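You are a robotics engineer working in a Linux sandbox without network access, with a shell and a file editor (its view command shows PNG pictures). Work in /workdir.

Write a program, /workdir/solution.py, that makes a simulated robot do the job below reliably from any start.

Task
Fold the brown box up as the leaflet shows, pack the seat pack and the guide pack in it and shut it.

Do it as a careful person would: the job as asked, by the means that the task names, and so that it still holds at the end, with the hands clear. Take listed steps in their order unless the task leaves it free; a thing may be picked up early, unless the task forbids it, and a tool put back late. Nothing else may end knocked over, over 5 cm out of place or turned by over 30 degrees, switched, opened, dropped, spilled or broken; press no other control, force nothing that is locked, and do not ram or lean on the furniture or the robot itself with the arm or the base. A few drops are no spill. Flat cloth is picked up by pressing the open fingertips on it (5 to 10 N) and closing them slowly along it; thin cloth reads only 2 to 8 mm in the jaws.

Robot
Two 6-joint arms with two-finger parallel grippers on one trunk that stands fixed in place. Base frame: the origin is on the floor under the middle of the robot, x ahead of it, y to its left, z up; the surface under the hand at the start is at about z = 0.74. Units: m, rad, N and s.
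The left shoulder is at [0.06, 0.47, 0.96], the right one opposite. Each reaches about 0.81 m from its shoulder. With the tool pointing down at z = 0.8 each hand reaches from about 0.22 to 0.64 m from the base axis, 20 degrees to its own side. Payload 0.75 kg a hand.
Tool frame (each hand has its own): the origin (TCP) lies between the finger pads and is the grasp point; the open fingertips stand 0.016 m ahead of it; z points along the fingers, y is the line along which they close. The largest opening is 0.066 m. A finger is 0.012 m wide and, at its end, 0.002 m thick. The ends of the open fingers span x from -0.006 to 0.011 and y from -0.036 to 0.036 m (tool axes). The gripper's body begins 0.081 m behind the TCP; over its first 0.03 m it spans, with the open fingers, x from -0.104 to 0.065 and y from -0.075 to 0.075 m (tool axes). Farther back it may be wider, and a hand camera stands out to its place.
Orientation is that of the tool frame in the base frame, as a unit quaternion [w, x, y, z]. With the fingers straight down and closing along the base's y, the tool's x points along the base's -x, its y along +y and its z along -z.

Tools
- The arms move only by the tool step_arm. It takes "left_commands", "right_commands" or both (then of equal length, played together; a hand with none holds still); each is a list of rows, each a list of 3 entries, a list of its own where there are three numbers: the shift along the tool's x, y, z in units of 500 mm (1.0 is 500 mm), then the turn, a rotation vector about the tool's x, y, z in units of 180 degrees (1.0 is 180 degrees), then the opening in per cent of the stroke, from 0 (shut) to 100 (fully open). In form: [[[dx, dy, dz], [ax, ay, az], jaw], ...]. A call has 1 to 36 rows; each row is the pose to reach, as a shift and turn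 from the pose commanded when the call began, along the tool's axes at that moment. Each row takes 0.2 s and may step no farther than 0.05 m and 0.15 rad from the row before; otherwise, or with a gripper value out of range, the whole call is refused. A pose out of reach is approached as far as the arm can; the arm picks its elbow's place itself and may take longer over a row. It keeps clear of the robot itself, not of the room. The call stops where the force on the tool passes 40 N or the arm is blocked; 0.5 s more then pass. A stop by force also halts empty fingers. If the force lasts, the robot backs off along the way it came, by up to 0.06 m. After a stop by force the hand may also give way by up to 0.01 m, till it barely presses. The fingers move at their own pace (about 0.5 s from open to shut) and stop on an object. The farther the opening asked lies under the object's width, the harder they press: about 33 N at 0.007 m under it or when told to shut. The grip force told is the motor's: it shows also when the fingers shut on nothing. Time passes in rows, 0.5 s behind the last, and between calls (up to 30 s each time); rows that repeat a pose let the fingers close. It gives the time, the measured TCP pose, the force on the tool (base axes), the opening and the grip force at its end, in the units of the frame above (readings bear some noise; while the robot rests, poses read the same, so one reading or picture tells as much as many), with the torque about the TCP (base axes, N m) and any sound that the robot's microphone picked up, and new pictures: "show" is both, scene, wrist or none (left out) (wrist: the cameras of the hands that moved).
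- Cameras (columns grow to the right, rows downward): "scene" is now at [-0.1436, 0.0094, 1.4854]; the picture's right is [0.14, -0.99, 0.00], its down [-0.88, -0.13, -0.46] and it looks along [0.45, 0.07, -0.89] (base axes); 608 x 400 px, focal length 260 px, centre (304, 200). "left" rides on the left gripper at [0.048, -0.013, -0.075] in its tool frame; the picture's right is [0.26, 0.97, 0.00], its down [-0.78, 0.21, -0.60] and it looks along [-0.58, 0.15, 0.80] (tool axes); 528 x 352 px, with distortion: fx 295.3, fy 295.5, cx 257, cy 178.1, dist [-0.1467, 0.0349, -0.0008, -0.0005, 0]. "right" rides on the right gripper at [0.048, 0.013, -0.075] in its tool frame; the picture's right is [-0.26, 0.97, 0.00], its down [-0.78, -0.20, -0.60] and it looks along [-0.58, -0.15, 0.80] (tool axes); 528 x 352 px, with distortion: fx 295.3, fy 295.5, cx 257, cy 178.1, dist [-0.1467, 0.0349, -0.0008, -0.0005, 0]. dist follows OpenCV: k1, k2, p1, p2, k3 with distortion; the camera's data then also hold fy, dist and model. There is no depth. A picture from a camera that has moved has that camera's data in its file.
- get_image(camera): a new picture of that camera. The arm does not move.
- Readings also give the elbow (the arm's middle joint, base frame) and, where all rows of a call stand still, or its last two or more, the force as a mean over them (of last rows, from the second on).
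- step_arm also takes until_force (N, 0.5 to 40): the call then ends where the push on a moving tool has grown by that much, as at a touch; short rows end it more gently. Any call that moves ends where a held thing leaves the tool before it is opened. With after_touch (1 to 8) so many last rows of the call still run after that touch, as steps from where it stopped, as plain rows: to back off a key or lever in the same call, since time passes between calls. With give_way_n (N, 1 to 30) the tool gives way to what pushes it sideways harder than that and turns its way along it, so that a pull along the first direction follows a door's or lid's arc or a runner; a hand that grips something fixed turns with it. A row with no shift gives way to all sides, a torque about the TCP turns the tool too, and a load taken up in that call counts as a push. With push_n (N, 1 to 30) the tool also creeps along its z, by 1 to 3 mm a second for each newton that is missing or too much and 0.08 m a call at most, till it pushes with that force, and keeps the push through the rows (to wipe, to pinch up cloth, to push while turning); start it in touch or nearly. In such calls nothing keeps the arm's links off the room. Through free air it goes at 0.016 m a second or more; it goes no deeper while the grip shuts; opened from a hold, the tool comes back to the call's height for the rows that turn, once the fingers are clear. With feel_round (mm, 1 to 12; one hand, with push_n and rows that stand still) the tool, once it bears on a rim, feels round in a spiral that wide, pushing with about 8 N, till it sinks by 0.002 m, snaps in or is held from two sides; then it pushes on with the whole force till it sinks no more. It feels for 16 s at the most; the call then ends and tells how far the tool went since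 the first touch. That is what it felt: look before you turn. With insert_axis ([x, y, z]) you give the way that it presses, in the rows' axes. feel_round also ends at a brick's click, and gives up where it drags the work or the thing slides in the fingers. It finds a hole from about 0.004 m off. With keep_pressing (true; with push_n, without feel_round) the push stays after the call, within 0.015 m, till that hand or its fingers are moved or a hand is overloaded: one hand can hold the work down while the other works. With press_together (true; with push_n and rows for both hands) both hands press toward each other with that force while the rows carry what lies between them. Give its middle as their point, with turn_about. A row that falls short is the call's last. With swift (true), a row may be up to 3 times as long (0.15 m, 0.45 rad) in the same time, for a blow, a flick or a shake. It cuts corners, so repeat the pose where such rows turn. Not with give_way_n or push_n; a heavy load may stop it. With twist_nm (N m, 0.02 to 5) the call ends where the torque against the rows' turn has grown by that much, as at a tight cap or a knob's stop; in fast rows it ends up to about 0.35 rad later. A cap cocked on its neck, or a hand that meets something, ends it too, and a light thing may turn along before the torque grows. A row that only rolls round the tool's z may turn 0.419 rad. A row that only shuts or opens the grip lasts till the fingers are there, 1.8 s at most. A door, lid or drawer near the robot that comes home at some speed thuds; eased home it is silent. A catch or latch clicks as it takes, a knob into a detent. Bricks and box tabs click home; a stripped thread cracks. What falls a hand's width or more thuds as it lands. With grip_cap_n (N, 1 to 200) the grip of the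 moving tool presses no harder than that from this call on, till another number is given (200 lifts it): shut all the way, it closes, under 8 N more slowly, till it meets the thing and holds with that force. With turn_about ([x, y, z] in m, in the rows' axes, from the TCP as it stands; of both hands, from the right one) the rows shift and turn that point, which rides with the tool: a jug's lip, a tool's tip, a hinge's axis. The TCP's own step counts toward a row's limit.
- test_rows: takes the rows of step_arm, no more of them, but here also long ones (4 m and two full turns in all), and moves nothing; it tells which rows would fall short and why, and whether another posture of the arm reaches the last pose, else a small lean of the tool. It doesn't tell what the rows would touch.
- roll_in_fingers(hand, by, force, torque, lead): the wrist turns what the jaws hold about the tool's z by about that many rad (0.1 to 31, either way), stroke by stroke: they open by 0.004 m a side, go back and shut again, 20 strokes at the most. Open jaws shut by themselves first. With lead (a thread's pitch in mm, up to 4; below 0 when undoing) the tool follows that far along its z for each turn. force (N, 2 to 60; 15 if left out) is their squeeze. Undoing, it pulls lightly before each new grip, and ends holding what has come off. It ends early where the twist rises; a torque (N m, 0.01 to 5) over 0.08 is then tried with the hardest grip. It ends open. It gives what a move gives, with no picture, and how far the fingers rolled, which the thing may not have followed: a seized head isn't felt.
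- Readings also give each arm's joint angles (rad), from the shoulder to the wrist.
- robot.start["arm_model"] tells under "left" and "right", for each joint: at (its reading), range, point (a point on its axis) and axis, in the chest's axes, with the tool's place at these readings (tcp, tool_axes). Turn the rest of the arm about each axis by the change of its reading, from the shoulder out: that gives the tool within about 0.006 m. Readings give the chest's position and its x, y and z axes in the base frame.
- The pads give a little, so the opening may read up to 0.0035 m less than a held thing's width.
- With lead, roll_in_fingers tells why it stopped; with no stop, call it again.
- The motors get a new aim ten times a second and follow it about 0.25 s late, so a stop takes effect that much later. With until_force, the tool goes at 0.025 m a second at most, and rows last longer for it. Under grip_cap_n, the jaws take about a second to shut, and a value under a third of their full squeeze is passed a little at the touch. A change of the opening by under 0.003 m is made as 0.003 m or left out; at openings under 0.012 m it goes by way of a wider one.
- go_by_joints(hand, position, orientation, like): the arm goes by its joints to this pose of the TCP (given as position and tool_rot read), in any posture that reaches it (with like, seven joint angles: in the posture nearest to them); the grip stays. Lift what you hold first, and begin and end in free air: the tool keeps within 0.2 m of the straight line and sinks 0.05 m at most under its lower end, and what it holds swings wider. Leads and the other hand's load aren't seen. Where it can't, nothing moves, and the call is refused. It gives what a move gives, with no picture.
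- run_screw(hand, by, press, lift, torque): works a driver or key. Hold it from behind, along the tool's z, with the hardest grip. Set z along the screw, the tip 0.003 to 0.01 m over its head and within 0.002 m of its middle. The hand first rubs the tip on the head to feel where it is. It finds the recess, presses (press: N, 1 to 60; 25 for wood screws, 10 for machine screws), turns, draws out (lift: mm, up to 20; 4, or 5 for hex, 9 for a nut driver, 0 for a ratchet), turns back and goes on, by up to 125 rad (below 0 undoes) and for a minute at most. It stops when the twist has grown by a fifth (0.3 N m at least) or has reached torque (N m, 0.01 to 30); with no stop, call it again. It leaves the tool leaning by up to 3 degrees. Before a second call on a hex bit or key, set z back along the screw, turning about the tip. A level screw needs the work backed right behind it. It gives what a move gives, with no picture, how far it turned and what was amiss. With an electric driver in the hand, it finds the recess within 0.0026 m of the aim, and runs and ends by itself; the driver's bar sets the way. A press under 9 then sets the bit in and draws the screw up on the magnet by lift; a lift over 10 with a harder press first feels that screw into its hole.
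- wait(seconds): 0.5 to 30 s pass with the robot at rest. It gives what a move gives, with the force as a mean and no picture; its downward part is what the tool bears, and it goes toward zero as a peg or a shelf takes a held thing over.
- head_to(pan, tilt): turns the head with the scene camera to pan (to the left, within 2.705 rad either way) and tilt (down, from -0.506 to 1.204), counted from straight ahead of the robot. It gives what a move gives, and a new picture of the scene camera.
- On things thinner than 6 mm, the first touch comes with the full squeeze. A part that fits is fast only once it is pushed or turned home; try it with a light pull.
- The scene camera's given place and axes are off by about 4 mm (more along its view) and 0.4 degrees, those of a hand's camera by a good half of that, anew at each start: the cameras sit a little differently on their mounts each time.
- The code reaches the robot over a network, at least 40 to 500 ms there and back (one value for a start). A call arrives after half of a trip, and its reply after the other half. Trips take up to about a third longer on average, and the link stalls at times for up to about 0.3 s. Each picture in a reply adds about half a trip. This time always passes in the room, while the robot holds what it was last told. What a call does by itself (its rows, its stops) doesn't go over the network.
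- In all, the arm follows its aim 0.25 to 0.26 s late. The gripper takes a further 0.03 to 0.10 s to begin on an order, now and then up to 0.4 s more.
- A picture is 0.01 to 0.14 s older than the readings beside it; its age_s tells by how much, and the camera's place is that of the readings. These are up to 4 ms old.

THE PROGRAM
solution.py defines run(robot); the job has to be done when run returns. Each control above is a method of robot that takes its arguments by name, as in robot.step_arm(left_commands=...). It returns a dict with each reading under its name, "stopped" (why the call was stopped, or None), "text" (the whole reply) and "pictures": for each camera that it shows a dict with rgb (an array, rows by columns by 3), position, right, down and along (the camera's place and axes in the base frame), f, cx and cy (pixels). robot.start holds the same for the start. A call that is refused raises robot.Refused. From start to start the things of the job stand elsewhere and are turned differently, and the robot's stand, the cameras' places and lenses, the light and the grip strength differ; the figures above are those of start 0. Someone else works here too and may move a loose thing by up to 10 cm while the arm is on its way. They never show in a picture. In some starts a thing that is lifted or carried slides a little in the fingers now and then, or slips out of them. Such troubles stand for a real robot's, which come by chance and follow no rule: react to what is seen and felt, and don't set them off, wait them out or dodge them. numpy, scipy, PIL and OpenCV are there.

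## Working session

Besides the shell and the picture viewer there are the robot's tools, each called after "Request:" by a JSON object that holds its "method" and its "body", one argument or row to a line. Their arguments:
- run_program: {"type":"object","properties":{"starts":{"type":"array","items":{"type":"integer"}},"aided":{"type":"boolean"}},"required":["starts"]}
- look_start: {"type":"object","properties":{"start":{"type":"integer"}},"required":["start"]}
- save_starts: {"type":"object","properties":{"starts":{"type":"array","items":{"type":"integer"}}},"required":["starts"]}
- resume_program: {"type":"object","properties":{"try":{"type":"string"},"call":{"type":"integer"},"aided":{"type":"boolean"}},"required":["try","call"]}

Start 0 reads:
time_s: 0.0
left_position: [0.2833, 0.0629, 1.0574]
left_tool_rot: [-0.003, 0.001, 1.0, 0.006]
left_contact_force: [1.0, -0.9, 0.2]
left_moment: [0.09, 0.0, -0.01]
left_width: 0.066
left_gripper_force: 0.1
left_joint angles: [1.068, 0.394, 0.0, 1.033, 0.0, 1.728, 1.066]
left_elbow: [0.1419, 0.3209, 1.2141]
right_position: [0.3624, -0.2861, 1.0262]
right_tool_rot: [-0.005, -0.001, 1.0, -0.003]
right_contact_force: [0.6, -0.2, -0.1]
right_moment: [-0.01, 0.03, 0.03]
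right_width: 0.066
right_gripper_force: 0.0
right_joint angles: [0.546, -0.003, 0.0, 1.689, 0.0, 1.468, 0.545]
right_elbow: [0.1098, -0.4401, 1.2598]
chest position: [0.0001, 0.0002, 0.9597]
chest axes: [[1.0, -0.0004, 0.0], [0.0004, 1.0, 0.0], [0.0, 0.0, 1.0]]
head pan, tilt: [0.145, 1.094]
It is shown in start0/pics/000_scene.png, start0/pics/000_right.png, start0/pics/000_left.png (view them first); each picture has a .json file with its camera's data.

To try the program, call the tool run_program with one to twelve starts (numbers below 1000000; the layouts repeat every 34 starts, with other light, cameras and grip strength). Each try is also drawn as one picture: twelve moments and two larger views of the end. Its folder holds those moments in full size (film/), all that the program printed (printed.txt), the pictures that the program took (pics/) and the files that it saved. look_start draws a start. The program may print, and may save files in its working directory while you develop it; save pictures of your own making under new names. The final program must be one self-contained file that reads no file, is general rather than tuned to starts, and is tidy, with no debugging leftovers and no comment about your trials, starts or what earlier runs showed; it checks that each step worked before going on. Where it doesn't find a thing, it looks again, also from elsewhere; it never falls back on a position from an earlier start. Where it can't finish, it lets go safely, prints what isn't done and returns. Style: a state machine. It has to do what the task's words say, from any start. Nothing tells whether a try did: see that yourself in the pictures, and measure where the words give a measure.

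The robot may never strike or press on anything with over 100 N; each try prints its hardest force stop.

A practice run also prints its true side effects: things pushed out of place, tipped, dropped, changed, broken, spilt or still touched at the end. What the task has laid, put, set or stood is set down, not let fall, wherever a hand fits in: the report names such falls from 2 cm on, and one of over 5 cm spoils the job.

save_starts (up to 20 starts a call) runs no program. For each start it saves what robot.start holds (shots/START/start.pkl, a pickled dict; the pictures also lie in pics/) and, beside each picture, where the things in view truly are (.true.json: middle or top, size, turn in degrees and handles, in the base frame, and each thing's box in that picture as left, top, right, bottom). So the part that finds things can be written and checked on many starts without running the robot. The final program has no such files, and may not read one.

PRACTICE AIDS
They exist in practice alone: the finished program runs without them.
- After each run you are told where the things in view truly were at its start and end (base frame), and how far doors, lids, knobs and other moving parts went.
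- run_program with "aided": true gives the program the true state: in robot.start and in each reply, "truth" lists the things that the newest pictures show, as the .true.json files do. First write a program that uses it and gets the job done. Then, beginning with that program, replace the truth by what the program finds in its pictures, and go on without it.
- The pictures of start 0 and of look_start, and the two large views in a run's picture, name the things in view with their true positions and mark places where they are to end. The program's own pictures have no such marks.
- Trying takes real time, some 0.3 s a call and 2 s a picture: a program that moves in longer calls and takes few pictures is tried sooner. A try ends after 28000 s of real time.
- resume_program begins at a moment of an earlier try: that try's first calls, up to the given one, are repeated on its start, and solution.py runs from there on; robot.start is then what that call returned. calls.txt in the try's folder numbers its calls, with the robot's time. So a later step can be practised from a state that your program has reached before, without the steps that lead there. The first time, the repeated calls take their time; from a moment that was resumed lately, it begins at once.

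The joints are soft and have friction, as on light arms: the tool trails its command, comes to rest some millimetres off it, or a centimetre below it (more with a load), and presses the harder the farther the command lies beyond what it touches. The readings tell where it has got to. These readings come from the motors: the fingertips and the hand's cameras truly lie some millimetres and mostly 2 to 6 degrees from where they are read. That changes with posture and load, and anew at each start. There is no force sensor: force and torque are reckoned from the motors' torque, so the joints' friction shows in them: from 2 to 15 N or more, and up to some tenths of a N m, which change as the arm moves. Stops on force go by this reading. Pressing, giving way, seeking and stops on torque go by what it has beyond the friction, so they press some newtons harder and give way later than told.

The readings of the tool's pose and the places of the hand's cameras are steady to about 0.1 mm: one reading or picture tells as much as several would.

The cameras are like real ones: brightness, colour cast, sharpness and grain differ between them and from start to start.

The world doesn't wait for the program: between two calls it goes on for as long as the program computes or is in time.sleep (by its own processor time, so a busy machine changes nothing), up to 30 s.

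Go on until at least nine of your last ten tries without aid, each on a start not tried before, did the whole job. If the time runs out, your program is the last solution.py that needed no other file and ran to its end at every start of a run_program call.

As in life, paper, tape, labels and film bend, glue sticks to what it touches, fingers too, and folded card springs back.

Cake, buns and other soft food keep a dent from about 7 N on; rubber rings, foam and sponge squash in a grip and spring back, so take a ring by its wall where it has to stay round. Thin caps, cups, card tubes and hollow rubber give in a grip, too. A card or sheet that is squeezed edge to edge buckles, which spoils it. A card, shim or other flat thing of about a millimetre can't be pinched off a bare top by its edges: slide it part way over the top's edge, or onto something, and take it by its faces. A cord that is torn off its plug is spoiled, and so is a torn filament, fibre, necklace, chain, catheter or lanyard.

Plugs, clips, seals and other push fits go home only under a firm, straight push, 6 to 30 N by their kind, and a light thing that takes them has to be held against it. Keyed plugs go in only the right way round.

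```bash
cd /workdir; ls -laR . | head -50; cat start0/pics/*.json; nproc; python3 -V
```

```text
.:
total 16
drwxr-xr-x  4 agent agent 4096 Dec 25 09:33 .
drwxr-xr-x 22 root  root  4096 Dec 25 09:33 ..
drwxr-xr-x  2 agent agent 4096 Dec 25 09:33 pics
drwxr-xr-x  3 agent agent 4096 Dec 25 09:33 start0

./pics:
total 8
drwxr-xr-x 2 agent agent 4096 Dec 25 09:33 .
drwxr-xr-x 4 agent agent 4096 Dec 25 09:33 ..

./start0:
total 12
drwxr-xr-x 3 agent agent 4096 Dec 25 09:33 .
drwxr-xr-x 4 agent agent 4096 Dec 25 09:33 ..
drwxr-xr-x 2 agent agent 4096 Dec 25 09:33 pics

./start0/pics:
total 900
drwxr-xr-x 2 agent agent   4096 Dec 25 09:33 .
drwxr-xr-x 3 agent agent   4096 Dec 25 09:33 ..
-rw-r--r-- 1 agent agent    276 Jan  1  1970 000_left.json
-rw-r--r-- 1 agent agent 273176 Jan  1  1970 000_left.png
-rw-r--r-- 1 agent agent    278 Jan  1  1970 000_right.json
-rw-r--r-- 1 agent agent 304054 Jan  1  1970 000_right.png
-rw-r--r-- 1 agent agent    199 Jan  1  1970 000_scene.json
-rw-r--r-- 1 agent agent 318823 Jan  1  1970 000_scene.png
{"position": [0.2372, 0.0485, 1.1325], "right": [-0.2536, 0.9672, 0.0145], "down": [0.7801, 0.1957, 0.5943], "along": [0.572, 0.1621, -0.8041], "f": 295.3, "cx": 257.0, "cy": 178.1, "fy": 295.5, "dist": [-0.1467, 0.0349, -0.0008, -0.0005, 0], "model": "radial", "age_s": 0.02}{"position": [0.3164, -0.2728, 1.1021], "right": [0.2547, 0.967, -0.0073], "down": [0.7818, -0.2015, 0.5901], "along": [0.5692, -0.156, -0.8073], "f": 295.3, "cx": 257.0, "cy": 178.1, "fy": 295.5, "dist": [-0.1467, 0.0349, -0.0008, -0.0005, 0], "model": "radial", "age_s": 0.03}{"position": [-0.1436, 0.0094, 1.4854], "right": [0.1447, -0.9895, 0.0], "down": [-0.8793, -0.1286, -0.4585], "along": [0.4537, 0.0664, -0.8887], "f": 260.4, "cx": 304.0, "cy": 200.0, "age_s": 0.019}2
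Python 3.13.15
```

View /workdir/start0/pics/000_scene.png

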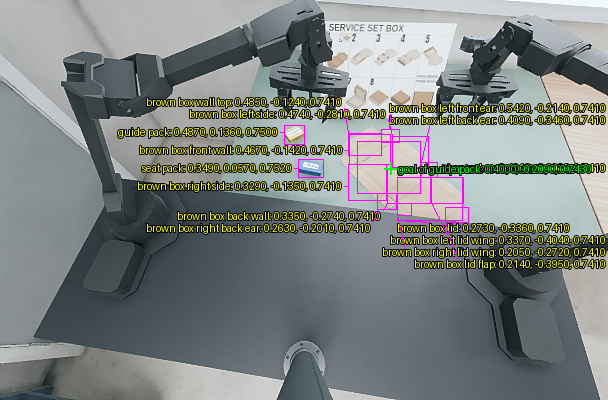

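View /workdir/start0/pics/000_right.png

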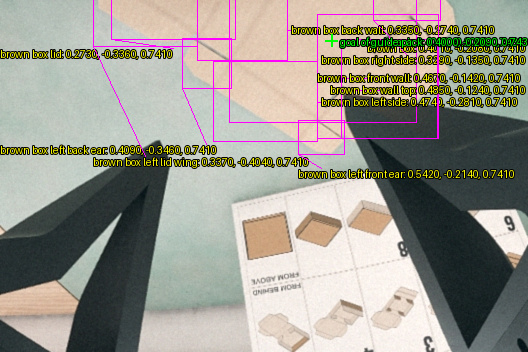

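View /workdir/start0/pics/000_left.png

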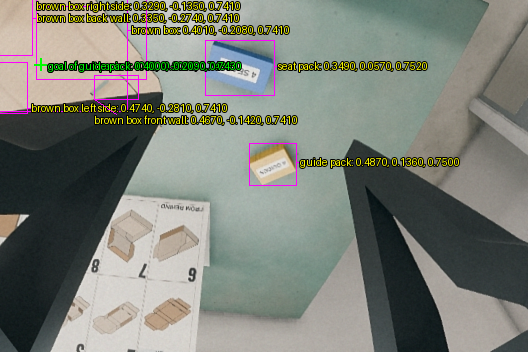

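Request:
{"method": "save_starts", "body": {
  "starts": [0,1,2,3,4,5,6,7,8,9,10,11,12,13,14,15,16,17,18,19]
}}

```text
shots/0: start.pkl, pics/000_scene.true.json, pics/000_right.true.json, pics/000_left.true.json
shots/1: start.pkl, pics/000_scene.true.json, pics/000_right.true.json, pics/000_left.true.json
shots/2: start.pkl, pics/000_scene.true.json, pics/000_right.true.json, pics/000_left.true.json
shots/3: start.pkl, pics/000_scene.true.json, pics/000_right.true.json, pics/000_left.true.json
shots/4: start.pkl, pics/000_scene.true.json, pics/000_right.true.json, pics/000_left.true.json
shots/5: start.pkl, pics/000_scene.true.json, pics/000_right.true.json, pics/000_left.true.json
shots/6: start.pkl, pics/000_scene.true.json, pics/000_right.true.json, pics/000_left.true.json
shots/7: start.pkl, pics/000_scene.true.json, pics/000_right.true.json, pics/000_left.true.json
shots/8: start.pkl, pics/000_scene.true.json, pics/000_right.true.json, pics/000_left.true.json
shots/9: start.pkl, pics/000_scene.true.json, pics/000_right.true.json, pics/000_left.true.json
shots/10: start.pkl, pics/000_scene.true.json, pics/000_right.true.json, pics/000_left.true.json
shots/11: start.pkl, pics/000_scene.true.json, pics/000_right.true.json, pics/000_left.true.json
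shots/12: start.pkl, pics/000_scene.true.json, pics/000_right.true.json, pics/000_left.true.json
shots/13: start.pkl, pics/000_scene.true.json, pics/000_right.true.json, pics/000_left.true.json
shots/14: start.pkl, pics/000_scene.true.json, pics/000_right.true.json, pics/000_left.true.json
shots/15: start.pkl, pics/000_scene.true.json, pics/000_right.true.json, pics/000_left.true.json
shots/16: start.pkl, pics/000_scene.true.json, pics/000_right.true.json, pics/000_left.true.json
shots/17: start.pkl, pics/000_scene.true.json, pics/000_right.true.json, pics/000_left.true.json
shots/18: start.pkl, pics/000_scene.true.json, pics/000_right.true.json, pics/000_left.true.json
shots/19: start.pkl, pics/000_scene.true.json, pics/000_right.true.json, pics/000_left.true.json
```

Request:
{"method": "save_starts", "body": {
  "starts": [20,21,22,23]
}}

```text
shots/20: start.pkl, pics/000_scene.true.json, pics/000_right.true.json, pics/000_left.true.json
shots/21: start.pkl, pics/000_scene.true.json, pics/000_right.true.json, pics/000_left.true.json
shots/22: start.pkl, pics/000_scene.true.json, pics/000_right.true.json, pics/000_left.true.json
shots/23: start.pkl, pics/000_scene.true.json, pics/000_right.true.json, pics/000_left.true.json
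```

```bash
cd /workdir; ls -R shots/0; cat shots/0/pics/000_scene.true.json; python3 -c "
import pickle
d=pickle.load(open('shots/0/start.pkl','rb'))
for k,v in d.items():
    if k=='pictures':
        for c,p in v.items(): print(c,{a:(b if a!='rgb' else b.shape) for a,b in p.items()})
    else: print(k,':',v)
"
```

```text
shots/0:
pics
start.pkl

shots/0/pics:
000_left.json
000_left.png
000_left.true.json
000_right.json
000_right.png
000_right.true.json
000_scene.json
000_scene.png
000_scene.true.json
{"time_s": 0.0, "things": [{"name": "brown box", "centre": [0.401, -0.208, 0.741], "size": [0.163, 0.143, 0.003], "yaw": 135.0, "tilt": 0, "foot_top_z": [0.74, 0.743], "box": [357, 141, 420, 193]}, {"name": "seat pack", "centre": [0.349, 0.057, 0.752], "size": [0.078, 0.042, 0.024], "yaw": -95.0, "tilt": 0, "foot_top_z": [0.74, 0.764], "box": [298, 159, 323, 177]}, {"name": "brown box inside", "top": [0.4, -0.209, 0.743], "size": [0.136, 0.106], "yaw": 135.0}, {"name": "guide pack", "centre": [0.487, 0.136, 0.75], "size": [0.06, 0.046, 0.02], "yaw": -49.0, "tilt": 0, "foot_top_z": [0.74, 0.76], "box": [284, 125, 304, 144]}, {"name": "brown box back wall", "centre": [0.335, -0.274, 0.741], "moves": "turns", "axis": [-0.71, 0.71, 0.0], "pivot": [0.351, -0.259, 0.741], "now": -0.0, "shut_open": [90.0, 0.0], "box": [387, 168, 430, 203]}, {"name": "brown box left back ear", "centre": [0.409, -0.346, 0.741], "handles": [[0.39, -0.353, 0.741]], "moves": "turns", "axis": [-0.71, 0.71, 0.0], "pivot": [0.426, -0.33, 0.741], "now": 0.0, "shut_open": [90.0, 0.0], "box": [421, 162, 437, 177]}, {"name": "brown box lid", "centre": [0.273, -0.336, 0.741], "moves": "turns", "axis": [-0.71, 0.71, 0.0], "pivot": [0.32, -0.289, 0.741], "now": 0.0, "shut_open": [90.0, 0.0], "box": [397, 177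, 462, 220]}, {"name": "brown box left side", "centre": [0.474, -0.281, 0.741], "moves": "turns", "axis": [-0.71, -0.71, 0.0], "pivot": [0.459, -0.266, 0.741], "now": 0.0, "shut_open": [90.0, 0.0], "box": [392, 136, 428, 167]}, {"name": "brown box left lid wing", "centre": [0.337, -0.404, 0.741], "handles": [[0.338, -0.418, 0.741]], "moves": "turns", "axis": [-0.71, -0.71, 0.0], "pivot": [0.327, -0.391, 0.741], "now": 0.0, "shut_open": [90.0, 0.0], "box": [431, 177, 463, 203]}, {"name": "brown box right back ear", "centre": [0.263, -0.201, 0.741], "handles": [[0.253, -0.216, 0.741]], "moves": "turns", "axis": [-0.71, 0.71, 0.0], "pivot": [0.28, -0.183, 0.741], "now": 0.0, "shut_open": [90.0, 0.0], "box": [377, 193, 396, 209]}, {"name": "brown box right side", "centre": [0.329, -0.135, 0.741], "moves": "turns", "axis": [0.71, 0.71, 0.0], "pivot": [0.344, -0.15, 0.741], "now": 0.0, "shut_open": [90.0, 0.0], "box": [348, 164, 386, 200]}, {"name": "brown box right lid wing", "centre": [0.205, -0.272, 0.741], "handles": [[0.191, -0.271, 0.741]], "moves": "turns", "axis": [0.71, 0.71, 0.0], "pivot": [0.219, -0.282, 0.741], "now": 0.0, "shut_open": [90.0, 0.0], "box": [397, 203, 411, 215]}, {"name": "brown box front wall", "centre": [0.467, -0.142, 0.741], "moves": "turns", "axis": [0.71, -0.71, 0.0], "pivot": [0.452, -0.157, 0.741], "now": -0.0, "shut_open": [90.0, 0.0], "box": [349, 134, 390, 164]}, {"name": "brown box lid flap", "centre": [0.214, -0.395, 0.741], "handles": [[0.207, -0.402, 0.741]], "moves": "turns", "axis": [-0.71, 0.71, 0.0], "pivot": [0.226, -0.383, 0.741], "now": 0.0, "shut_open": [90.0, 0.0], "box": [445, 207, 468, 222]}, {"name": "brown box left front ear", "centre": [0.542, -0.214, 0.741], "handles": [[0.55, -0.193, 0.741]], "moves": "turns", "axis": [0.71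, -0.71, 0.0], "pivot": [0.523, -0.233, 0.741], "now": -0.0, "shut_open": [90.0, 0.0], "box": [381, 129, 399, 142]}, {"name": "brown box wall top", "centre": [0.485, -0.124, 0.741], "moves": "turns", "axis": [0.71, -0.71, 0.0], "pivot": [0.483, -0.127, 0.741], "now": -0.0, "shut_open": [90.0, 0.0], "box": [348, 133, 381, 155]}]}stopped : None
text : time_s: 0.0
left_position: [0.2833, 0.0629, 1.0574]
left_tool_rot: [-0.003, 0.001, 1.0, 0.006]
left_contact_force: [1.0, -0.9, 0.2]
left_moment: [0.09, 0.0, -0.01]
left_width: 0.066
left_gripper_force: 0.1
left_joint angles: [1.068, 0.394, 0.0, 1.033, 0.0, 1.728, 1.066]
left_elbow: [0.1419, 0.3209, 1.2141]
right_position: [0.3624, -0.2861, 1.0262]
right_tool_rot: [-0.005, -0.001, 1.0, -0.003]
right_contact_force: [0.6, -0.2, -0.1]
right_moment: [-0.01, 0.03, 0.03]
right_width: 0.066
right_gripper_force: 0.0
right_joint angles: [0.546, -0.003, 0.0, 1.689, 0.0, 1.468, 0.545]
right_elbow: [0.1098, -0.4401, 1.2598]
chest position: [0.0001, 0.0002, 0.9597]
chest axes: [[1.0, -0.0004, 0.0], [0.0004, 1.0, 0.0], [0.0, 0.0, 1.0]]
head pan, tilt: [0.145, 1.094]
time_s : 0.0
left_position : [0.2833, 0.0629, 1.0574]
left_tool_rot : [-0.003, 0.001, 1.0, 0.006]
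left_contact_force : [1.0, -0.9, 0.2]
left_moment : [0.09, 0.0, -0.01]
left_width : 0.066
left_gripper_force : 0.1
left_joint angles : [1.068, 0.394, 0.0, 1.033, 0.0, 1.728, 1.066]
left_elbow : [0.1419, 0.3209, 1.2141]
right_position : [0.3624, -0.2861, 1.0262]
right_tool_rot : [-0.005, -0.001, 1.0, -0.003]
right_contact_force : [0.6, -0.2, -0.1]
right_moment : [-0.01, 0.03, 0.03]
right_width : 0.066
right_gripper_force : 0.0
right_joint angles : [0.546, -0.003, 0.0, 1.689, 0.0, 1.468, 0.545]
right_elbow : [0.1098, -0.4401, 1.2598]
chest position : [0.0001, 0.0002, 0.9597]
chest axes : [[1.0, -0.0004, 0.0], [0.0004, 1.0, 0.0], [0.0, 0.0, 1.0]]
head pan, tilt : [0.145, 1.094]
scene {'position': array([-0.1436,  0.0094,  1.4854]), 'right': array([ 0.1447, -0.9895,  0.    ]), 'down': array([-0.8793, -0.1286, -0.4585]), 'along': array([ 0.4537,  0.0664, -0.8887]), 'f': 260.4, 'cx': 304.0, 'cy': 200.0, 'age_s': 0.019, 'rgb': (400, 608, 3)}
right {'position': array([ 0.3164, -0.2728,  1.1021]), 'right': array([ 0.2547,  0.967 , -0.0073]), 'down': array([ 0.7818, -0.2015,  0.5901]), 'along': array([ 0.5692, -0.156 , -0.8073]), 'f': 295.3, 'cx': 257.0, 'cy': 178.1, 'fy': 295.5, 'dist': array([-0.1467,  0.0349, -0.0008, -0.0005,  0.    ]), 'model': 'radial', 'age_s': 0.03, 'rgb': (352, 528, 3)}
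left {'position': array([0.2372, 0.0485, 1.1325]), 'right': array([-0.2536,  0.9672,  0.0145]), 'down': array([0.7801, 0.1957, 0.5943]), 'along': array([ 0.572 ,  0.1621, -0.8041]), 'f': 295.3, 'cx': 257.0, 'cy': 178.1, 'fy': 295.5, 'dist': array([-0.1467,  0.0349, -0.0008, -0.0005,  0.    ]), 'model': 'radial', 'age_s': 0.02, 'rgb': (352, 528, 3)}
arm_model : {'left': {'at': [1.06884, 0.39357, 0.0, 1.03393, 0.00035, 1.7277, 1.06657], 'range': [[-3.05433, 3.05433], [-1.81514, 1.22173], [0.0, 0.0], [0.03491, 3.10669], [-3.05433, 3.05433], [-1.8326, 2.19911], [-3.05433, 3.05433]], 'point': [[0.06, 0.47, -0.048], [0.06, 0.47, 0.0], [0.06, 0.47, 0.0], [0.1418, 0.3209, 0.2542], [0.2371, 0.1474, 0.2828], [0.2847, 0.0606, 0.2971], [0.284, 0.0619, 0.1923]], 'axis': [[0.0, 0.0, -1.0], [0.8766, 0.4812, 0.0], [0.0, 0.0, 0.0], [0.8766, 0.4812, 0.0], [-0.4762, 0.8676, -0.1428], [0.8766, 0.4811, -0.0003], [0.0068, -0.0119, 0.9999]], 'slides': [False, False, False, False, False, False, False], 'tcp': [0.2834, 0.063, 0.0973], 'tool_axes': [[-1.0, 0.0014, 0.006], [0.0015, 0.9999, 0.0119], [-0.006, 0.0119, -0.9999]]}, 'right': {'at': [0.54681, -0.00401, 0.0, 1.68913, -0.00017, 1.468, 0.54384], 'range': [[-3.05433, 3.05433], [-1.81514, 1.22173], [0.0, 0.0], [0.03491, 3.10669], [-3.05433, 3.05433], [-1.8326, 2.19911], [-3.05433, 3.05433]], 'point': [[0.06, -0.47, -0.0481], [0.06, -0.47, 0.0], [0.06, -0.47, 0.0], [0.1099, -0.4397, 0.3002], [0.2796, -0.3363, 0.2774], [0.3644, -0.2847, 0.266], [0.3634, -0.2853, 0.1613]], 'axis': [[0.0, 0.0, 1.0], [-0.5199, 0.8542, 0.0], [0.0, 0.0, 0.0], [-0.5199, 0.8542, 0.0], [0.8486, 0.5165, -0.1141], [-0.5199, 0.8542, -0.0001], [-0.0099, -0.0061, -0.9999]], 'slides': [False, False, False, False, False, False, False], 'tcp': [0.3625, -0.2859, 0.0663], 'tool_axes':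 [[-1.0, -0.0022, 0.0091], [-0.0022, 1.0, -0.0061], [-0.0091, -0.0061, -0.9999]]}}
```

```bash
cd /workdir; python3 -c "
import json,glob
for s in range(24):
    T={}
    for c in ['scene','left','right']:
        for t in json.load(open(f'shots/{s}/pics/000_{c}.true.json'))['things']: T[t['name']]=t
    b=T.get('brown box',{});sp=T.get('seat pack',{});g=T.get('guide pack',{})
    print(s,b.get('centre'),b.get('yaw'),b.get('size'),'| seat',sp.get('centre'),sp.get('yaw'),sp.get('size'),'| guide',g.get('centre'),g.get('yaw'),g.get('size'), [k for k in T if not k.startswith('brown') and 'pack' not in k])
import pickle
from PIL import Image
for k in range(2):
    im=Image.new('RGB',(608*3,400*4))
    for i in range(12):
        d=pickle.load(open(f'shots/{k*12+i}/start.pkl','rb'))
        im.paste(Image.fromarray(d['pictures']['scene']['rgb']),(608*(i%3),400*(i//3)))
    im.save(f'/tmp/m{k}.png')
"
```

```text
0 [0.401, -0.208, 0.741] 135.0 [0.163, 0.143, 0.003] | seat [0.349, 0.057, 0.752] -95.0 [0.078, 0.042, 0.024] | guide [0.487, 0.136, 0.75] -49.0 [0.06, 0.046, 0.02] []
1 [0.374, -0.203, 0.741] 160.0 [0.163, 0.143, 0.003] | seat [0.329, 0.154, 0.752] 145.0 [0.078, 0.042, 0.024] | guide [0.454, 0.147, 0.75] 72.0 [0.06, 0.046, 0.02] []
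2 [0.449, -0.182, 0.741] -137.0 [0.163, 0.143, 0.003] | seat [0.362, 0.152, 0.752] 99.0 [0.078, 0.042, 0.024] | guide [0.477, 0.201, 0.75] -59.0 [0.06, 0.046, 0.02] []
3 [0.443, -0.014, 0.741] 176.0 [0.163, 0.143, 0.003] | seat [0.349, 0.262, 0.752] 51.0 [0.078, 0.042, 0.024] | guide [0.518, 0.208, 0.75] 54.0 [0.06, 0.046, 0.02] []
4 [0.433, -0.099, 0.741] 179.0 [0.163, 0.143, 0.003] | seat [0.3, 0.23, 0.752] 161.0 [0.078, 0.042, 0.024] | guide [0.477, 0.254, 0.75] 167.0 [0.06, 0.046, 0.02] []
5 [0.421, -0.208, 0.741] -165.0 [0.163, 0.143, 0.003] | seat [0.366, 0.179, 0.752] -103.0 [0.078, 0.042, 0.024] | guide [0.537, 0.2, 0.75] -17.0 [0.06, 0.046, 0.02] []
6 [0.425, -0.033, 0.741] -150.0 [0.163, 0.143, 0.003] | seat [0.401, 0.2, 0.752] -104.0 [0.078, 0.042, 0.024] | guide [0.525, 0.198, 0.75] -83.0 [0.06, 0.046, 0.02] []
7 [0.513, -0.122, 0.741] -169.0 [0.163, 0.143, 0.003] | seat [0.326, 0.078, 0.752] -121.0 [0.078, 0.042, 0.024] | guide [0.504, 0.136, 0.75] 63.0 [0.06, 0.046, 0.02] []
8 [0.382, -0.108, 0.741] -166.0 [0.163, 0.143, 0.003] | seat [0.336, 0.194, 0.752] 141.0 [0.078, 0.042, 0.024] | guide [0.473, 0.167, 0.75] 153.0 [0.06, 0.046, 0.02] []
9 [0.434, -0.109, 0.741] 152.0 [0.163, 0.143, 0.003] | seat [0.33, 0.197, 0.752] 105.0 [0.078, 0.042, 0.024] | guide [0.417, 0.146, 0.75] 106.0 [0.06, 0.046, 0.02] []
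10 [0.471, -0.151, 0.741] -163.0 [0.163, 0.143, 0.003] | seat [0.432, 0.154, 0.752] 30.0 [0.078, 0.042, 0.024] | guide [0.589, 0.186, 0.75] -53.0 [0.06, 0.046, 0.02] []
11 [0.423, -0.222, 0.741] 166.0 [0.163, 0.143, 0.003] | seat [0.357, 0.148, 0.752] -60.0 [0.078, 0.042, 0.024] | guide [0.535, 0.14, 0.75] 176.0 [0.06, 0.046, 0.02] []
12 [0.529, -0.181, 0.741] 2.0 [0.163, 0.143, 0.003] | seat [0.43, 0.244, 0.752] 84.0 [0.078, 0.042, 0.024] | guide [0.548, 0.283, 0.75] 121.0 [0.06, 0.046, 0.02] []
13 [0.391, -0.258, 0.741] -176.0 [0.163, 0.143, 0.003] | seat [0.336, 0.17, 0.752] -169.0 [0.078, 0.042, 0.024] | guide [0.488, 0.155, 0.75] 20.0 [0.06, 0.046, 0.02] ['leaflet']
14 [0.477, -0.164, 0.741] 174.0 [0.163, 0.143, 0.003] | seat [0.439, 0.145, 0.752] 33.0 [0.078, 0.042, 0.024] | guide [0.571, 0.128, 0.75] -121.0 [0.06, 0.046, 0.02] []
15 [0.431, -0.014, 0.741] 155.0 [0.163, 0.143, 0.003] | seat [0.397, 0.213, 0.752] 49.0 [0.078, 0.042, 0.024] | guide [0.492, 0.206, 0.75] -36.0 [0.06, 0.046, 0.02] []
16 [0.436, -0.062, 0.741] 178.0 [0.163, 0.143, 0.003] | seat [0.32, 0.204, 0.752] -100.0 [0.078, 0.042, 0.024] | guide [0.468, 0.232, 0.75] -49.0 [0.06, 0.046, 0.02] []
17 [0.388, 0.015, 0.741] 175.0 [0.163, 0.143, 0.003] | seat [0.349, 0.347, 0.752] 72.0 [0.078, 0.042, 0.024] | guide [0.453, 0.274, 0.75] -45.0 [0.06, 0.046, 0.02] []
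18 [0.376, 0.014, 0.741] -146.0 [0.163, 0.143, 0.003] | seat [0.34, 0.221, 0.752] 35.0 [0.078, 0.042, 0.024] | guide [0.459, 0.2, 0.75] -12.0 [0.06, 0.046, 0.02] []
19 [0.368, -0.125, 0.741] 151.0 [0.163, 0.143, 0.003] | seat [0.347, 0.139, 0.752] -75.0 [0.078, 0.042, 0.024] | guide [0.461, 0.12, 0.75] 37.0 [0.06, 0.046, 0.02] []
20 [0.342, -0.165, 0.741] 15.0 [0.163, 0.143, 0.003] | seat [0.316, 0.238, 0.752] -174.0 [0.078, 0.042, 0.024] | guide [0.436, 0.153, 0.75] -103.0 [0.06, 0.046, 0.02] []
21 [0.505, -0.169, 0.741] 167.0 [0.163, 0.143, 0.003] | seat [0.408, 0.103, 0.752] -166.0 [0.078, 0.042, 0.024] | guide [0.55, 0.056, 0.75] 79.0 [0.06, 0.046, 0.02] []
22 [0.398, -0.152, 0.741] -149.0 [0.163, 0.143, 0.003] | seat [0.318, 0.095, 0.752] -159.0 [0.078, 0.042, 0.024] | guide [0.475, 0.126, 0.75] -144.0 [0.06, 0.046, 0.02] []
23 [0.433, -0.032, 0.741] 166.0 [0.163, 0.143, 0.003] | seat [0.31, 0.201, 0.752] -48.0 [0.078, 0.042, 0.024] | guide [0.469, 0.253, 0.75] -165.0 [0.06, 0.046, 0.02] []
```

View /tmp/m0.png

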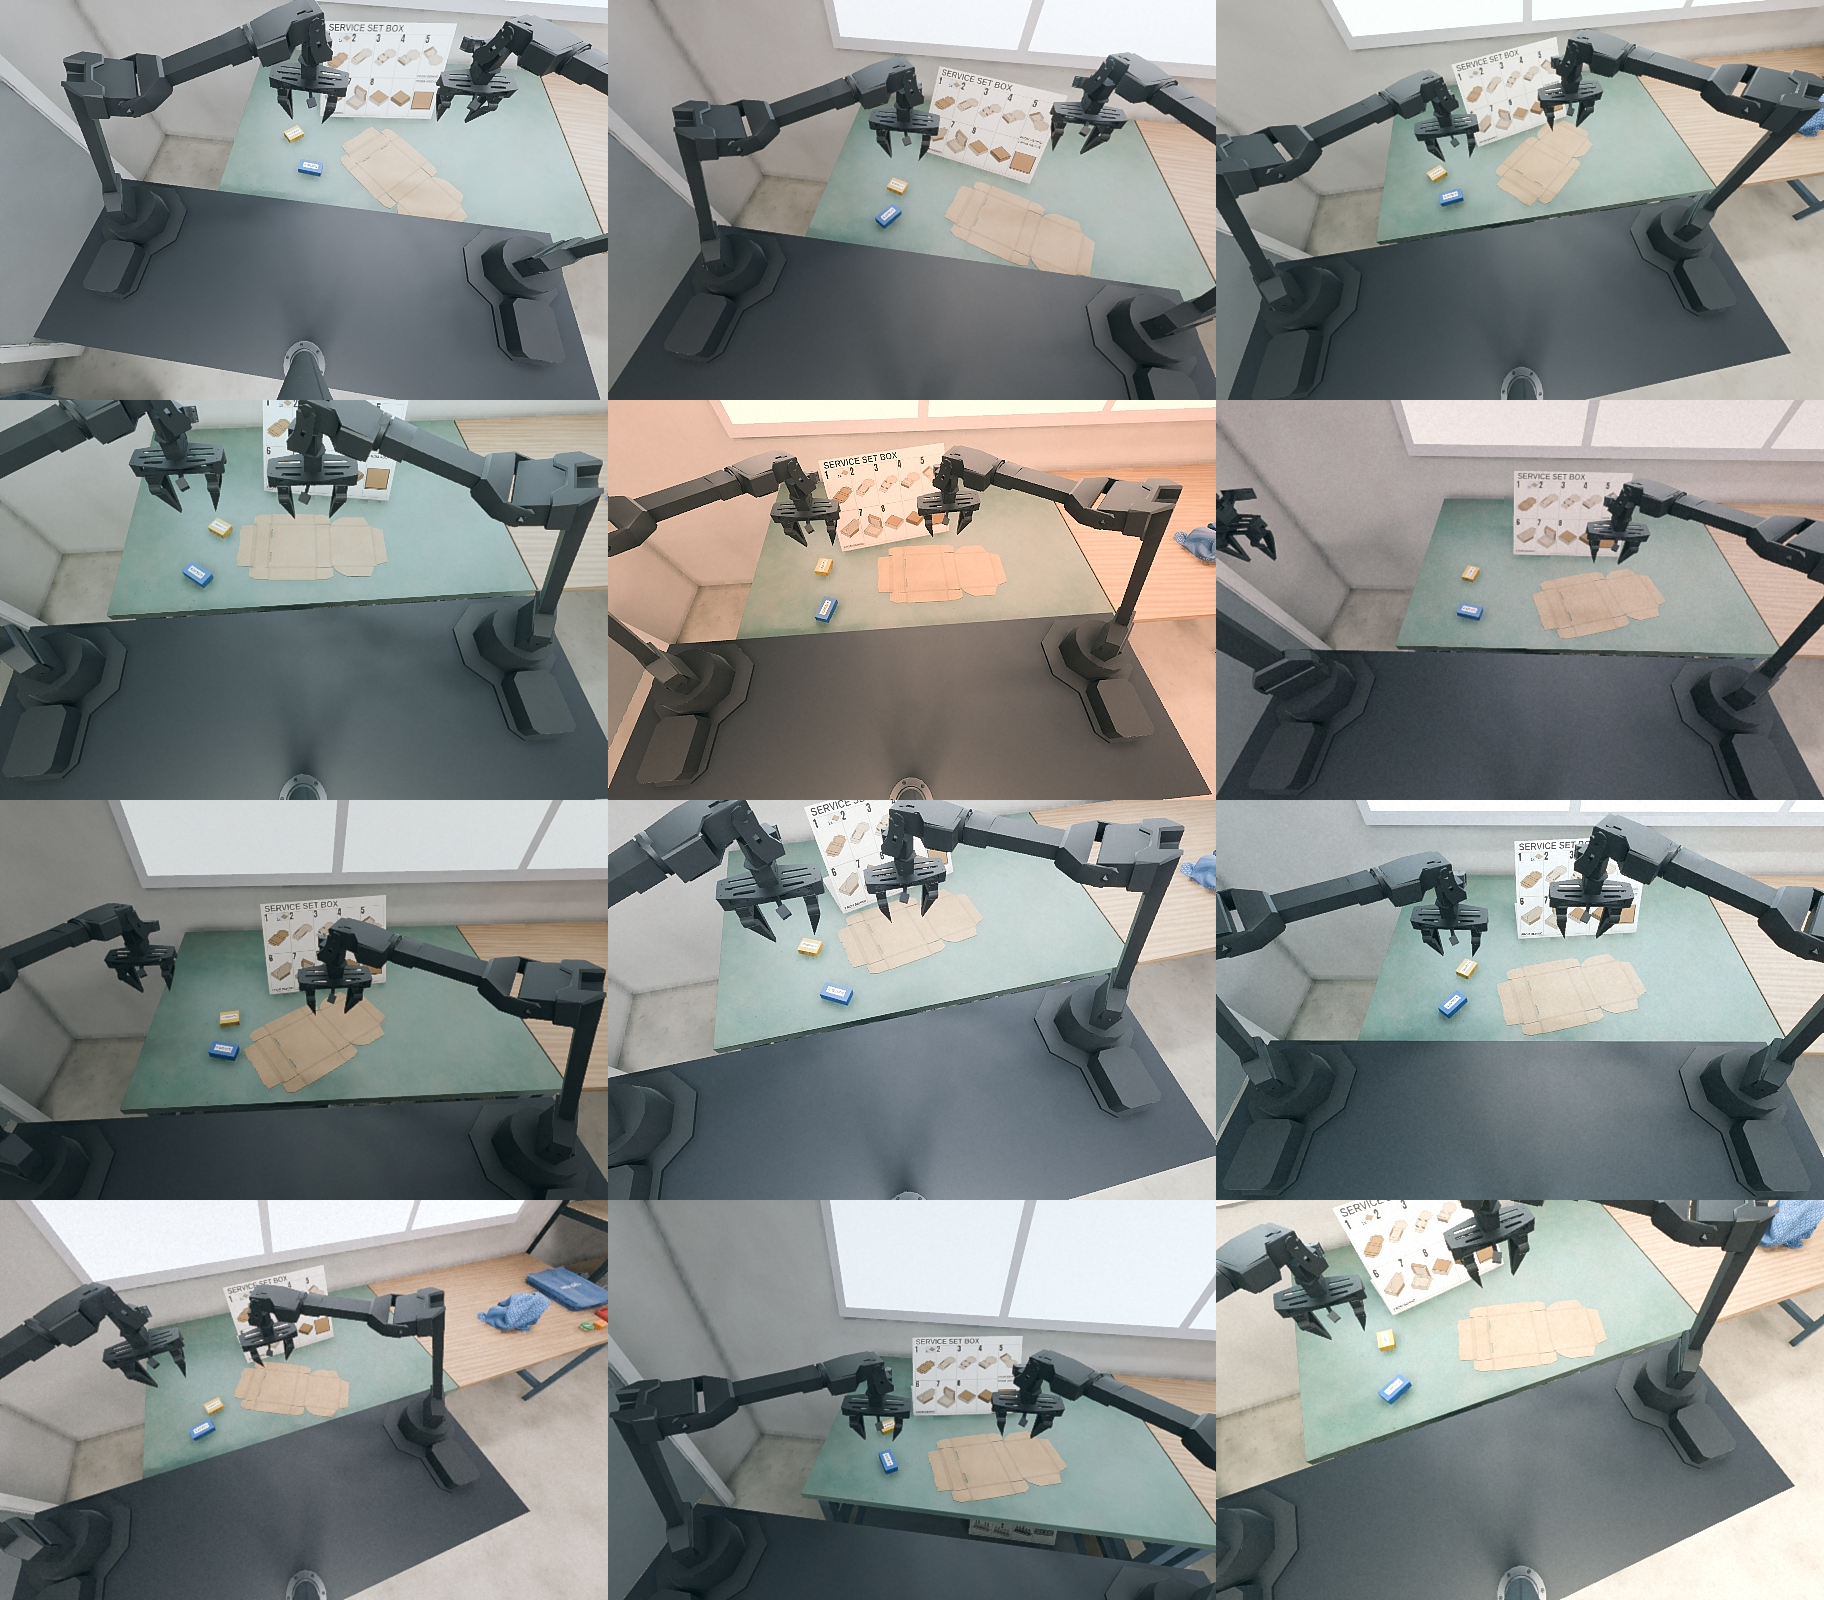

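View /tmp/m1.png

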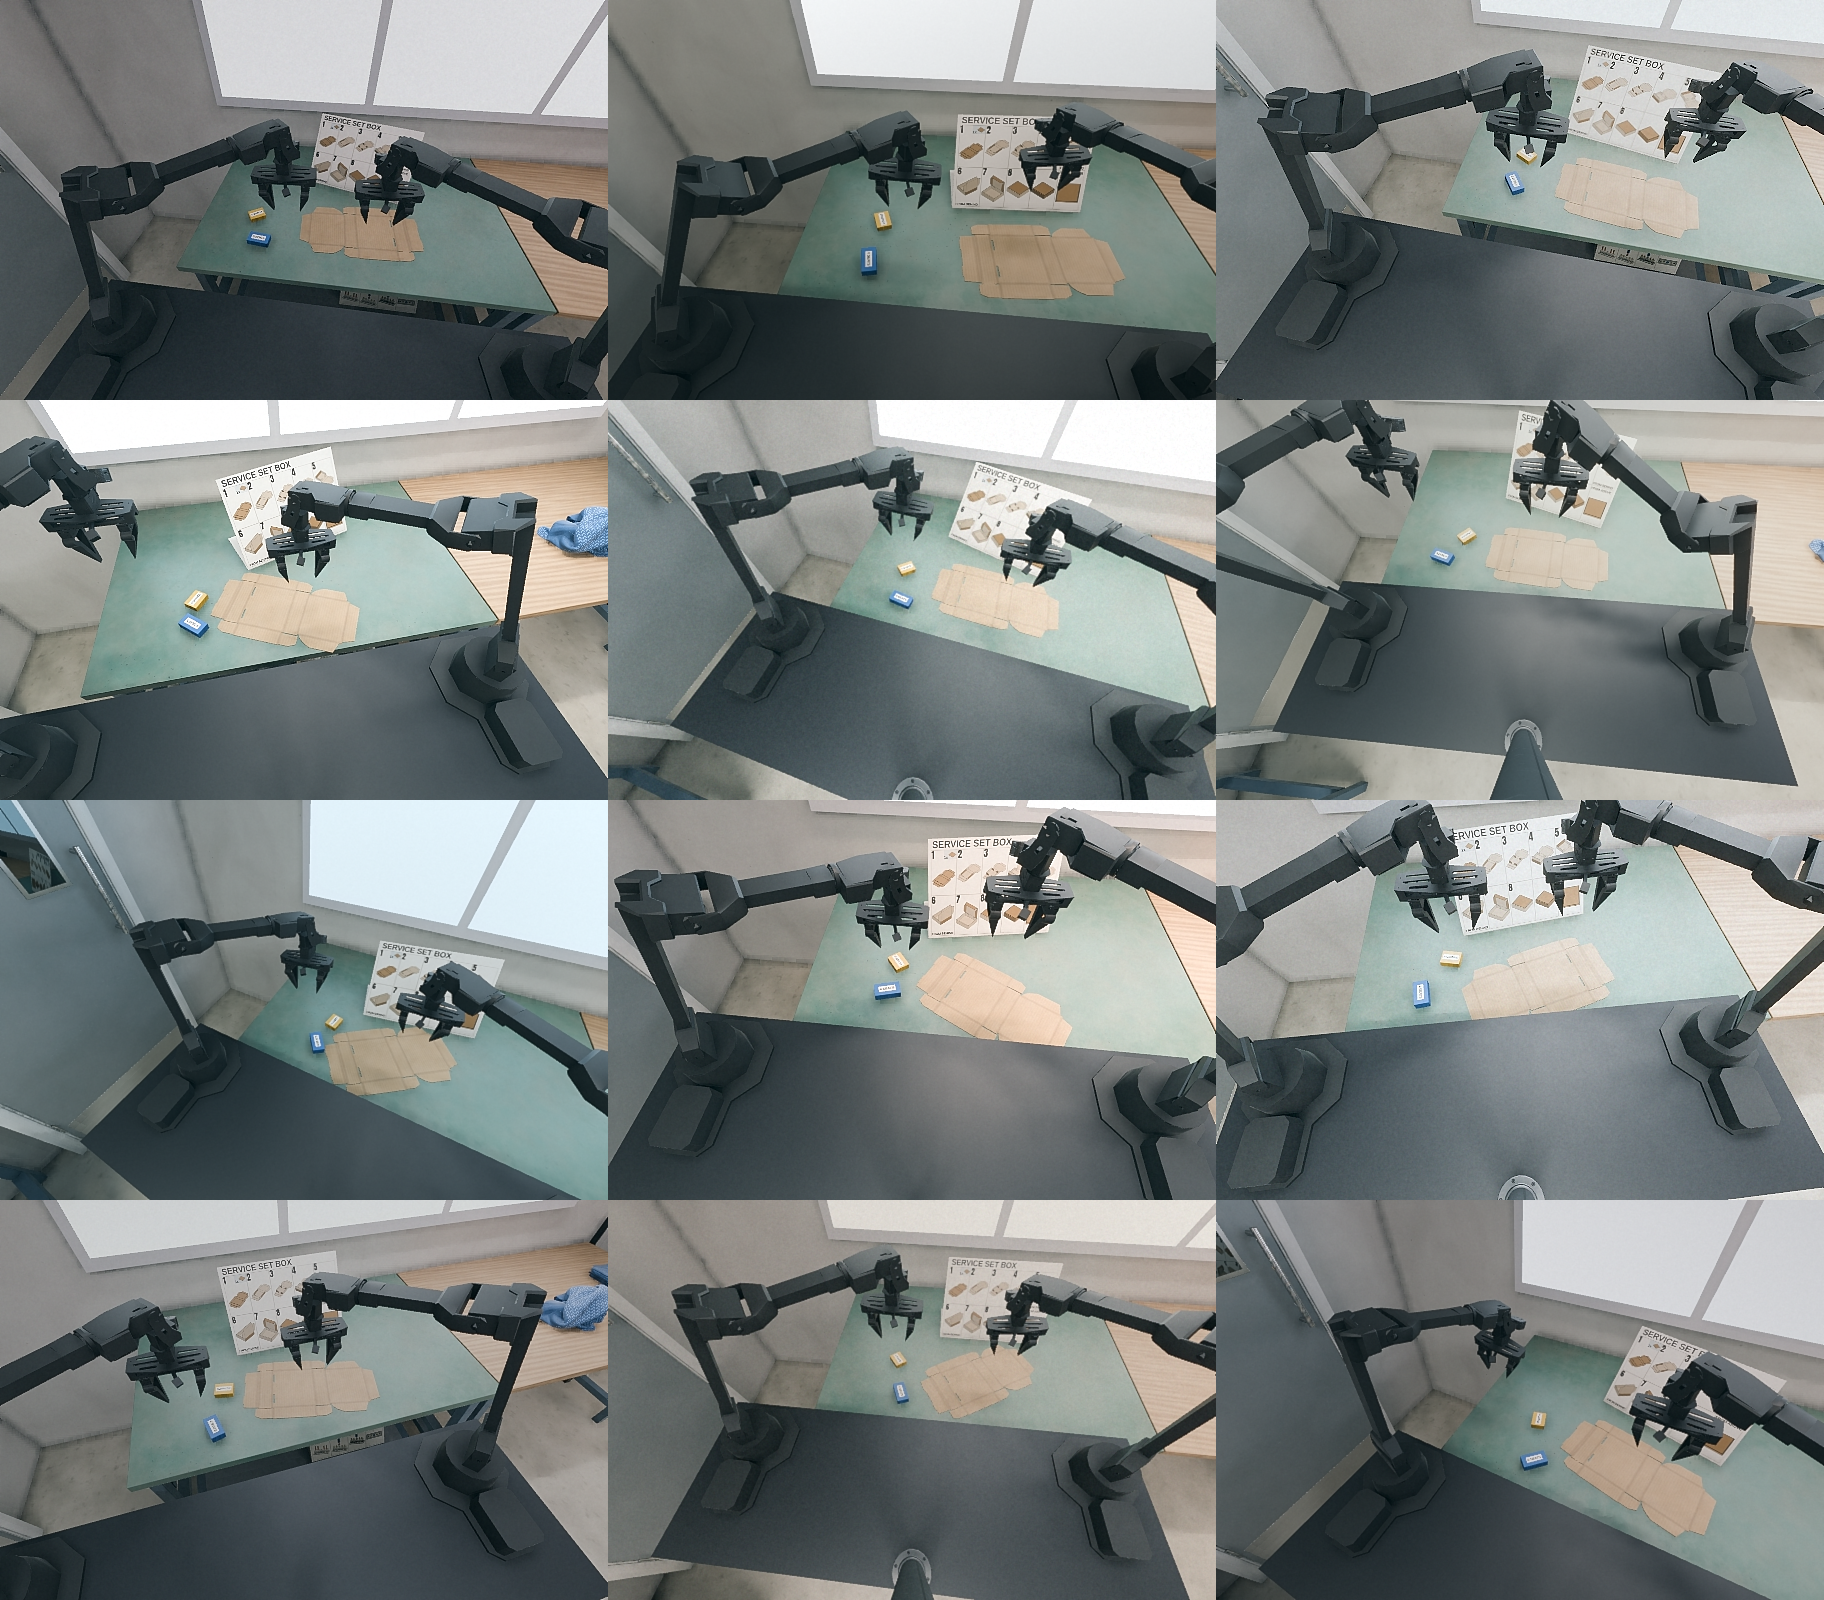

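```bash
cd /workdir; python3 -c "
import json
T={}
for c in ['scene','left','right']:
    for t in json.load(open(f'shots/4/pics/000_{c}.true.json'))['things']: T[t['name']]=t
for k,t in T.items(): print(t)
for c in ['scene','left','right']:
    for t in json.load(open(f'shots/13/pics/000_{c}.true.json'))['things']:
        if t['name']=='leaflet': print(t)
names=set()
for s in range(24):
  for c in ['scene','left','right']:
    for t in json.load(open(f'shots/{s}/pics/000_{c}.true.json'))['things']: names.add(t['name'])
print(names)
"; pip list 2>/dev/null
```

```text
{'name': 'brown box', 'centre': [0.433, -0.099, 0.741], 'size': [0.163, 0.143, 0.003], 'yaw': 179.0, 'tilt': 0, 'foot_top_z': [0.74, 0.743], 'box': [221, -24, 388, 131]}
{'name': 'seat pack', 'centre': [0.3, 0.23, 0.752], 'size': [0.078, 0.042, 0.024], 'yaw': 161.0, 'tilt': 0, 'foot_top_z': [0.74, 0.764]}
{'name': 'brown box inside', 'top': [0.433, -0.101, 0.743], 'size': [0.136, 0.106], 'yaw': 179.0}
{'name': 'guide pack', 'centre': [0.477, 0.254, 0.75], 'size': [0.06, 0.046, 0.02], 'yaw': 167.0, 'tilt': 0, 'foot_top_z': [0.74, 0.76]}
{'name': 'brown box back wall', 'centre': [0.431, -0.193, 0.741], 'moves': 'turns', 'axis': [-1.0, 0.02, 0.0], 'pivot': [0.432, -0.171, 0.741], 'now': -0.0, 'shut_open': [90.0, 0.0], 'box': [175, -18, 261, 137]}
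{'name': 'brown box right side', 'centre': [0.33, -0.098, 0.741], 'moves': 'turns', 'axis': [0.02, 1.0, 0.0], 'pivot': [0.351, -0.098, 0.741], 'now': 0.0, 'shut_open': [90.0, 0.0], 'box': [225, -24, 244, -19]}
{'name': 'brown box right back ear', 'centre': [0.328, -0.19, 0.741], 'handles': [[0.332, -0.209, 0.741]], 'moves': 'turns', 'axis': [-1.0, 0.02, 0.0], 'pivot': [0.328, -0.166, 0.741], 'now': 0.0, 'shut_open': [90.0, 0.0], 'box': [169, -24, 225, -8]}
{'name': 'brown box front wall', 'centre': [0.434, -0.006, 0.741], 'moves': 'turns', 'axis': [1.0, -0.02, 0.0], 'pivot': [0.434, -0.028, 0.741], 'now': -0.0, 'shut_open': [90.0, 0.0], 'box': [374, -20, 433, 102]}
{'name': 'brown box lid', 'centre': [0.43, -0.281, 0.741], 'moves': 'turns', 'axis': [-1.0, 0.02, 0.0], 'pivot': [0.431, -0.214, 0.741], 'now': 0.0, 'shut_open': [90.0, 0.0], 'box': [62, -3, 227, 154]}
{'name': 'brown box left side', 'centre': [0.536, -0.101, 0.741], 'moves': 'turns', 'axis': [-0.02, -1.0, 0.0], 'pivot': [0.514, -0.101, 0.741], 'now': 0.0, 'shut_open': [90.0, 0.0], 'box': [264, 114, 359, 159]}
{'name': 'brown box right lid wing', 'centre': [0.337, -0.282, 0.741], 'handles': [[0.326, -0.291, 0.741]], 'moves': 'turns', 'axis': [0.02, 1.0, 0.0], 'pivot': [0.353, -0.28, 0.741], 'now': 0.0, 'shut_open': [90.0, 0.0], 'box': [62, -22, 176, 36]}
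{'name': 'brown box left back ear', 'centre': [0.534, -0.194, 0.741], 'handles': [[0.525, -0.212, 0.741]], 'moves': 'turns', 'axis': [-1.0, 0.02, 0.0], 'pivot': [0.535, -0.169, 0.741], 'now': 0.0, 'shut_open': [90.0, 0.0], 'box': [225, 131, 271, 161]}
{'name': 'brown box right front ear', 'centre': [0.331, -0.003, 0.741], 'handles': [[0.336, 0.018, 0.741]], 'moves': 'turns', 'axis': [1.0, -0.02, 0.0], 'pivot': [0.33, -0.03, 0.741], 'now': -0.0, 'shut_open': [90.0, 0.0]}
{'name': 'brown box wall top', 'centre': [0.435, 0.019, 0.741], 'moves': 'turns', 'axis': [1.0, -0.02, 0.0], 'pivot': [0.435, 0.015, 0.741], 'now': -0.0, 'shut_open': [90.0, 0.0], 'box': [410, -17, 440, 102]}
{'name': 'brown box inner wall', 'centre': [0.435, 0.043, 0.741], 'handles': [[0.435, 0.056, 0.741]], 'moves': 'turns', 'axis': [1.0, -0.02, 0.0], 'pivot': [0.435, 0.022, 0.741], 'now': 0.0, 'shut_open': [90.0, 0.0], 'box': [415, -16, 485, 103]}
{'name': 'brown box left lid wing', 'centre': [0.523, -0.285, 0.741], 'handles': [[0.534, -0.295, 0.741]], 'moves': 'turns', 'axis': [-0.02, -1.0, 0.0], 'pivot': [0.507, -0.282, 0.741], 'now': 0.0, 'shut_open': [90.0, 0.0], 'box': [135, 135, 222, 167]}
{'name': 'leaflet', 'centre': [0.675, -0.272, 0.873], 'size': [0.42, 0.193, 0.265], 'yaw': -88.0, 'tilt': 0, 'foot_top_z': [0.74, 1.005], 'box': [342, 115, 484, 213]}
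{'name': 'leaflet', 'centre': [0.675, -0.272, 0.873], 'size': [0.42, 0.193, 0.265], 'yaw': -88.0, 'tilt': 0, 'foot_top_z': [0.74, 1.005], 'box': [-26, 184, 125, 374]}
{'name': 'leaflet', 'centre': [0.675, -0.272, 0.873], 'size': [0.42, 0.193, 0.265], 'yaw': -88.0, 'tilt': 0, 'foot_top_z': [0.74, 1.005], 'box': [119, 120, 527, 374]}
{'brown box wall top', 'brown box left front ear', 'brown box right back ear', 'brown box right side', 'guide pack', 'brown box back wall', 'brown box inner wall', 'brown box right front ear', 'brown box inside', 'brown box left lid wing', 'brown box right lid wing', 'brown box left side', 'brown box lid flap', 'brown box front wall', 'brown box left back ear', 'brown box', 'brown box lid', 'seat pack', 'leaflet'}
```

```bash
mkdir -p /workdir/dev; cd /workdir; cat > dev/lib0.py <<'EOF'
import numpy as np, cv2, time, json, pickle, os
from scipy.spatial.transform import Rotation as Rot
def qR(q): return Rot.from_quat([q[1],q[2],q[3],q[0]]).as_matrix()
def Rq(R):
    q=Rot.from_matrix(R).as_quat(); return [float(q[3]),float(q[0]),float(q[1]),float(q[2])]
def unit(v):
    v=np.array(v,float); return v/np.linalg.norm(v)
def frame(z,x):
    z=unit(z); x=np.array(x,float); x=unit(x-z*(x@z)); return np.column_stack([x,np.cross(z,x),z])
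CAM={'left':(np.array([0.048,-0.013,-0.075]),np.array([[0.26,0.97,0.0],[-0.78,0.21,-0.60],[-0.58,0.15,0.80]])),
     'right':(np.array([0.048,0.013,-0.075]),np.array([[-0.26,0.97,0.0],[-0.78,-0.20,-0.60],[-0.58,-0.15,0.80]]))}
def cam_pose(hand,pos,along,down):
    along=unit(along); down=np.array(down,float); down=unit(down-along*(down@along)); right=np.cross(down,along)
    W=np.array([right,down,along])
    R=W.T@CAM[hand][1]
    u,s,vt=np.linalg.svd(R); R=u@vt
    return np.array(pos)-R@CAM[hand][0],R
EOF
cat dev/lib0.py > solution.py; cat >> solution.py <<'EOF'
def run(robot):
    print(os.getcwd(), os.listdir('.'))
    s=robot.start
    print(s.keys())
    for t in s['truth']: print(t)
    def go(hand,p,R):
        try:
            r=robot.go_by_joints(hand=hand,position=[float(v) for v in p],orientation=Rq(R))
            print(r['text']); return True
        except robot.Refused as e:
            print('refused',e); return False
    go('left',[0.3,0.3,1.0],frame([0,0,-1],[-1,0,0]))
    n=unit([-0.81,0,0.58]); up=np.array([0.58,0,0.81])
    c=np.array([0.66,-0.272,0.875])
    for dy,du,d in [(0,0,0.30),(0.12,0.05,0.19),(0,0.05,0.19),(-0.12,0.05,0.19),(0.12,-0.04,0.19),(0,-0.04,0.19),(-0.12,-0.04,0.19)]:
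        p,R=cam_pose('right',c+[0,dy,0]+du*up+d*n,-n,up)
        if go('right',p,R): robot.get_image(camera='right')
    for x,y,h in [(0.391,-0.33,0.33),(0.391,-0.2,0.2),(0.391,-0.33,0.2),(0.391,-0.45,0.2)]:
        p,R=cam_pose('right',[x-0.05,y,0.74+h],[0.05/h,0,-1],[1,0,0])
        if go('right',p,R):
            r=robot.get_image(camera='right')
    print(r['text']); print(r.keys())
    for t in r['truth']: print(t)
EOF
```

```text
(no output)
```

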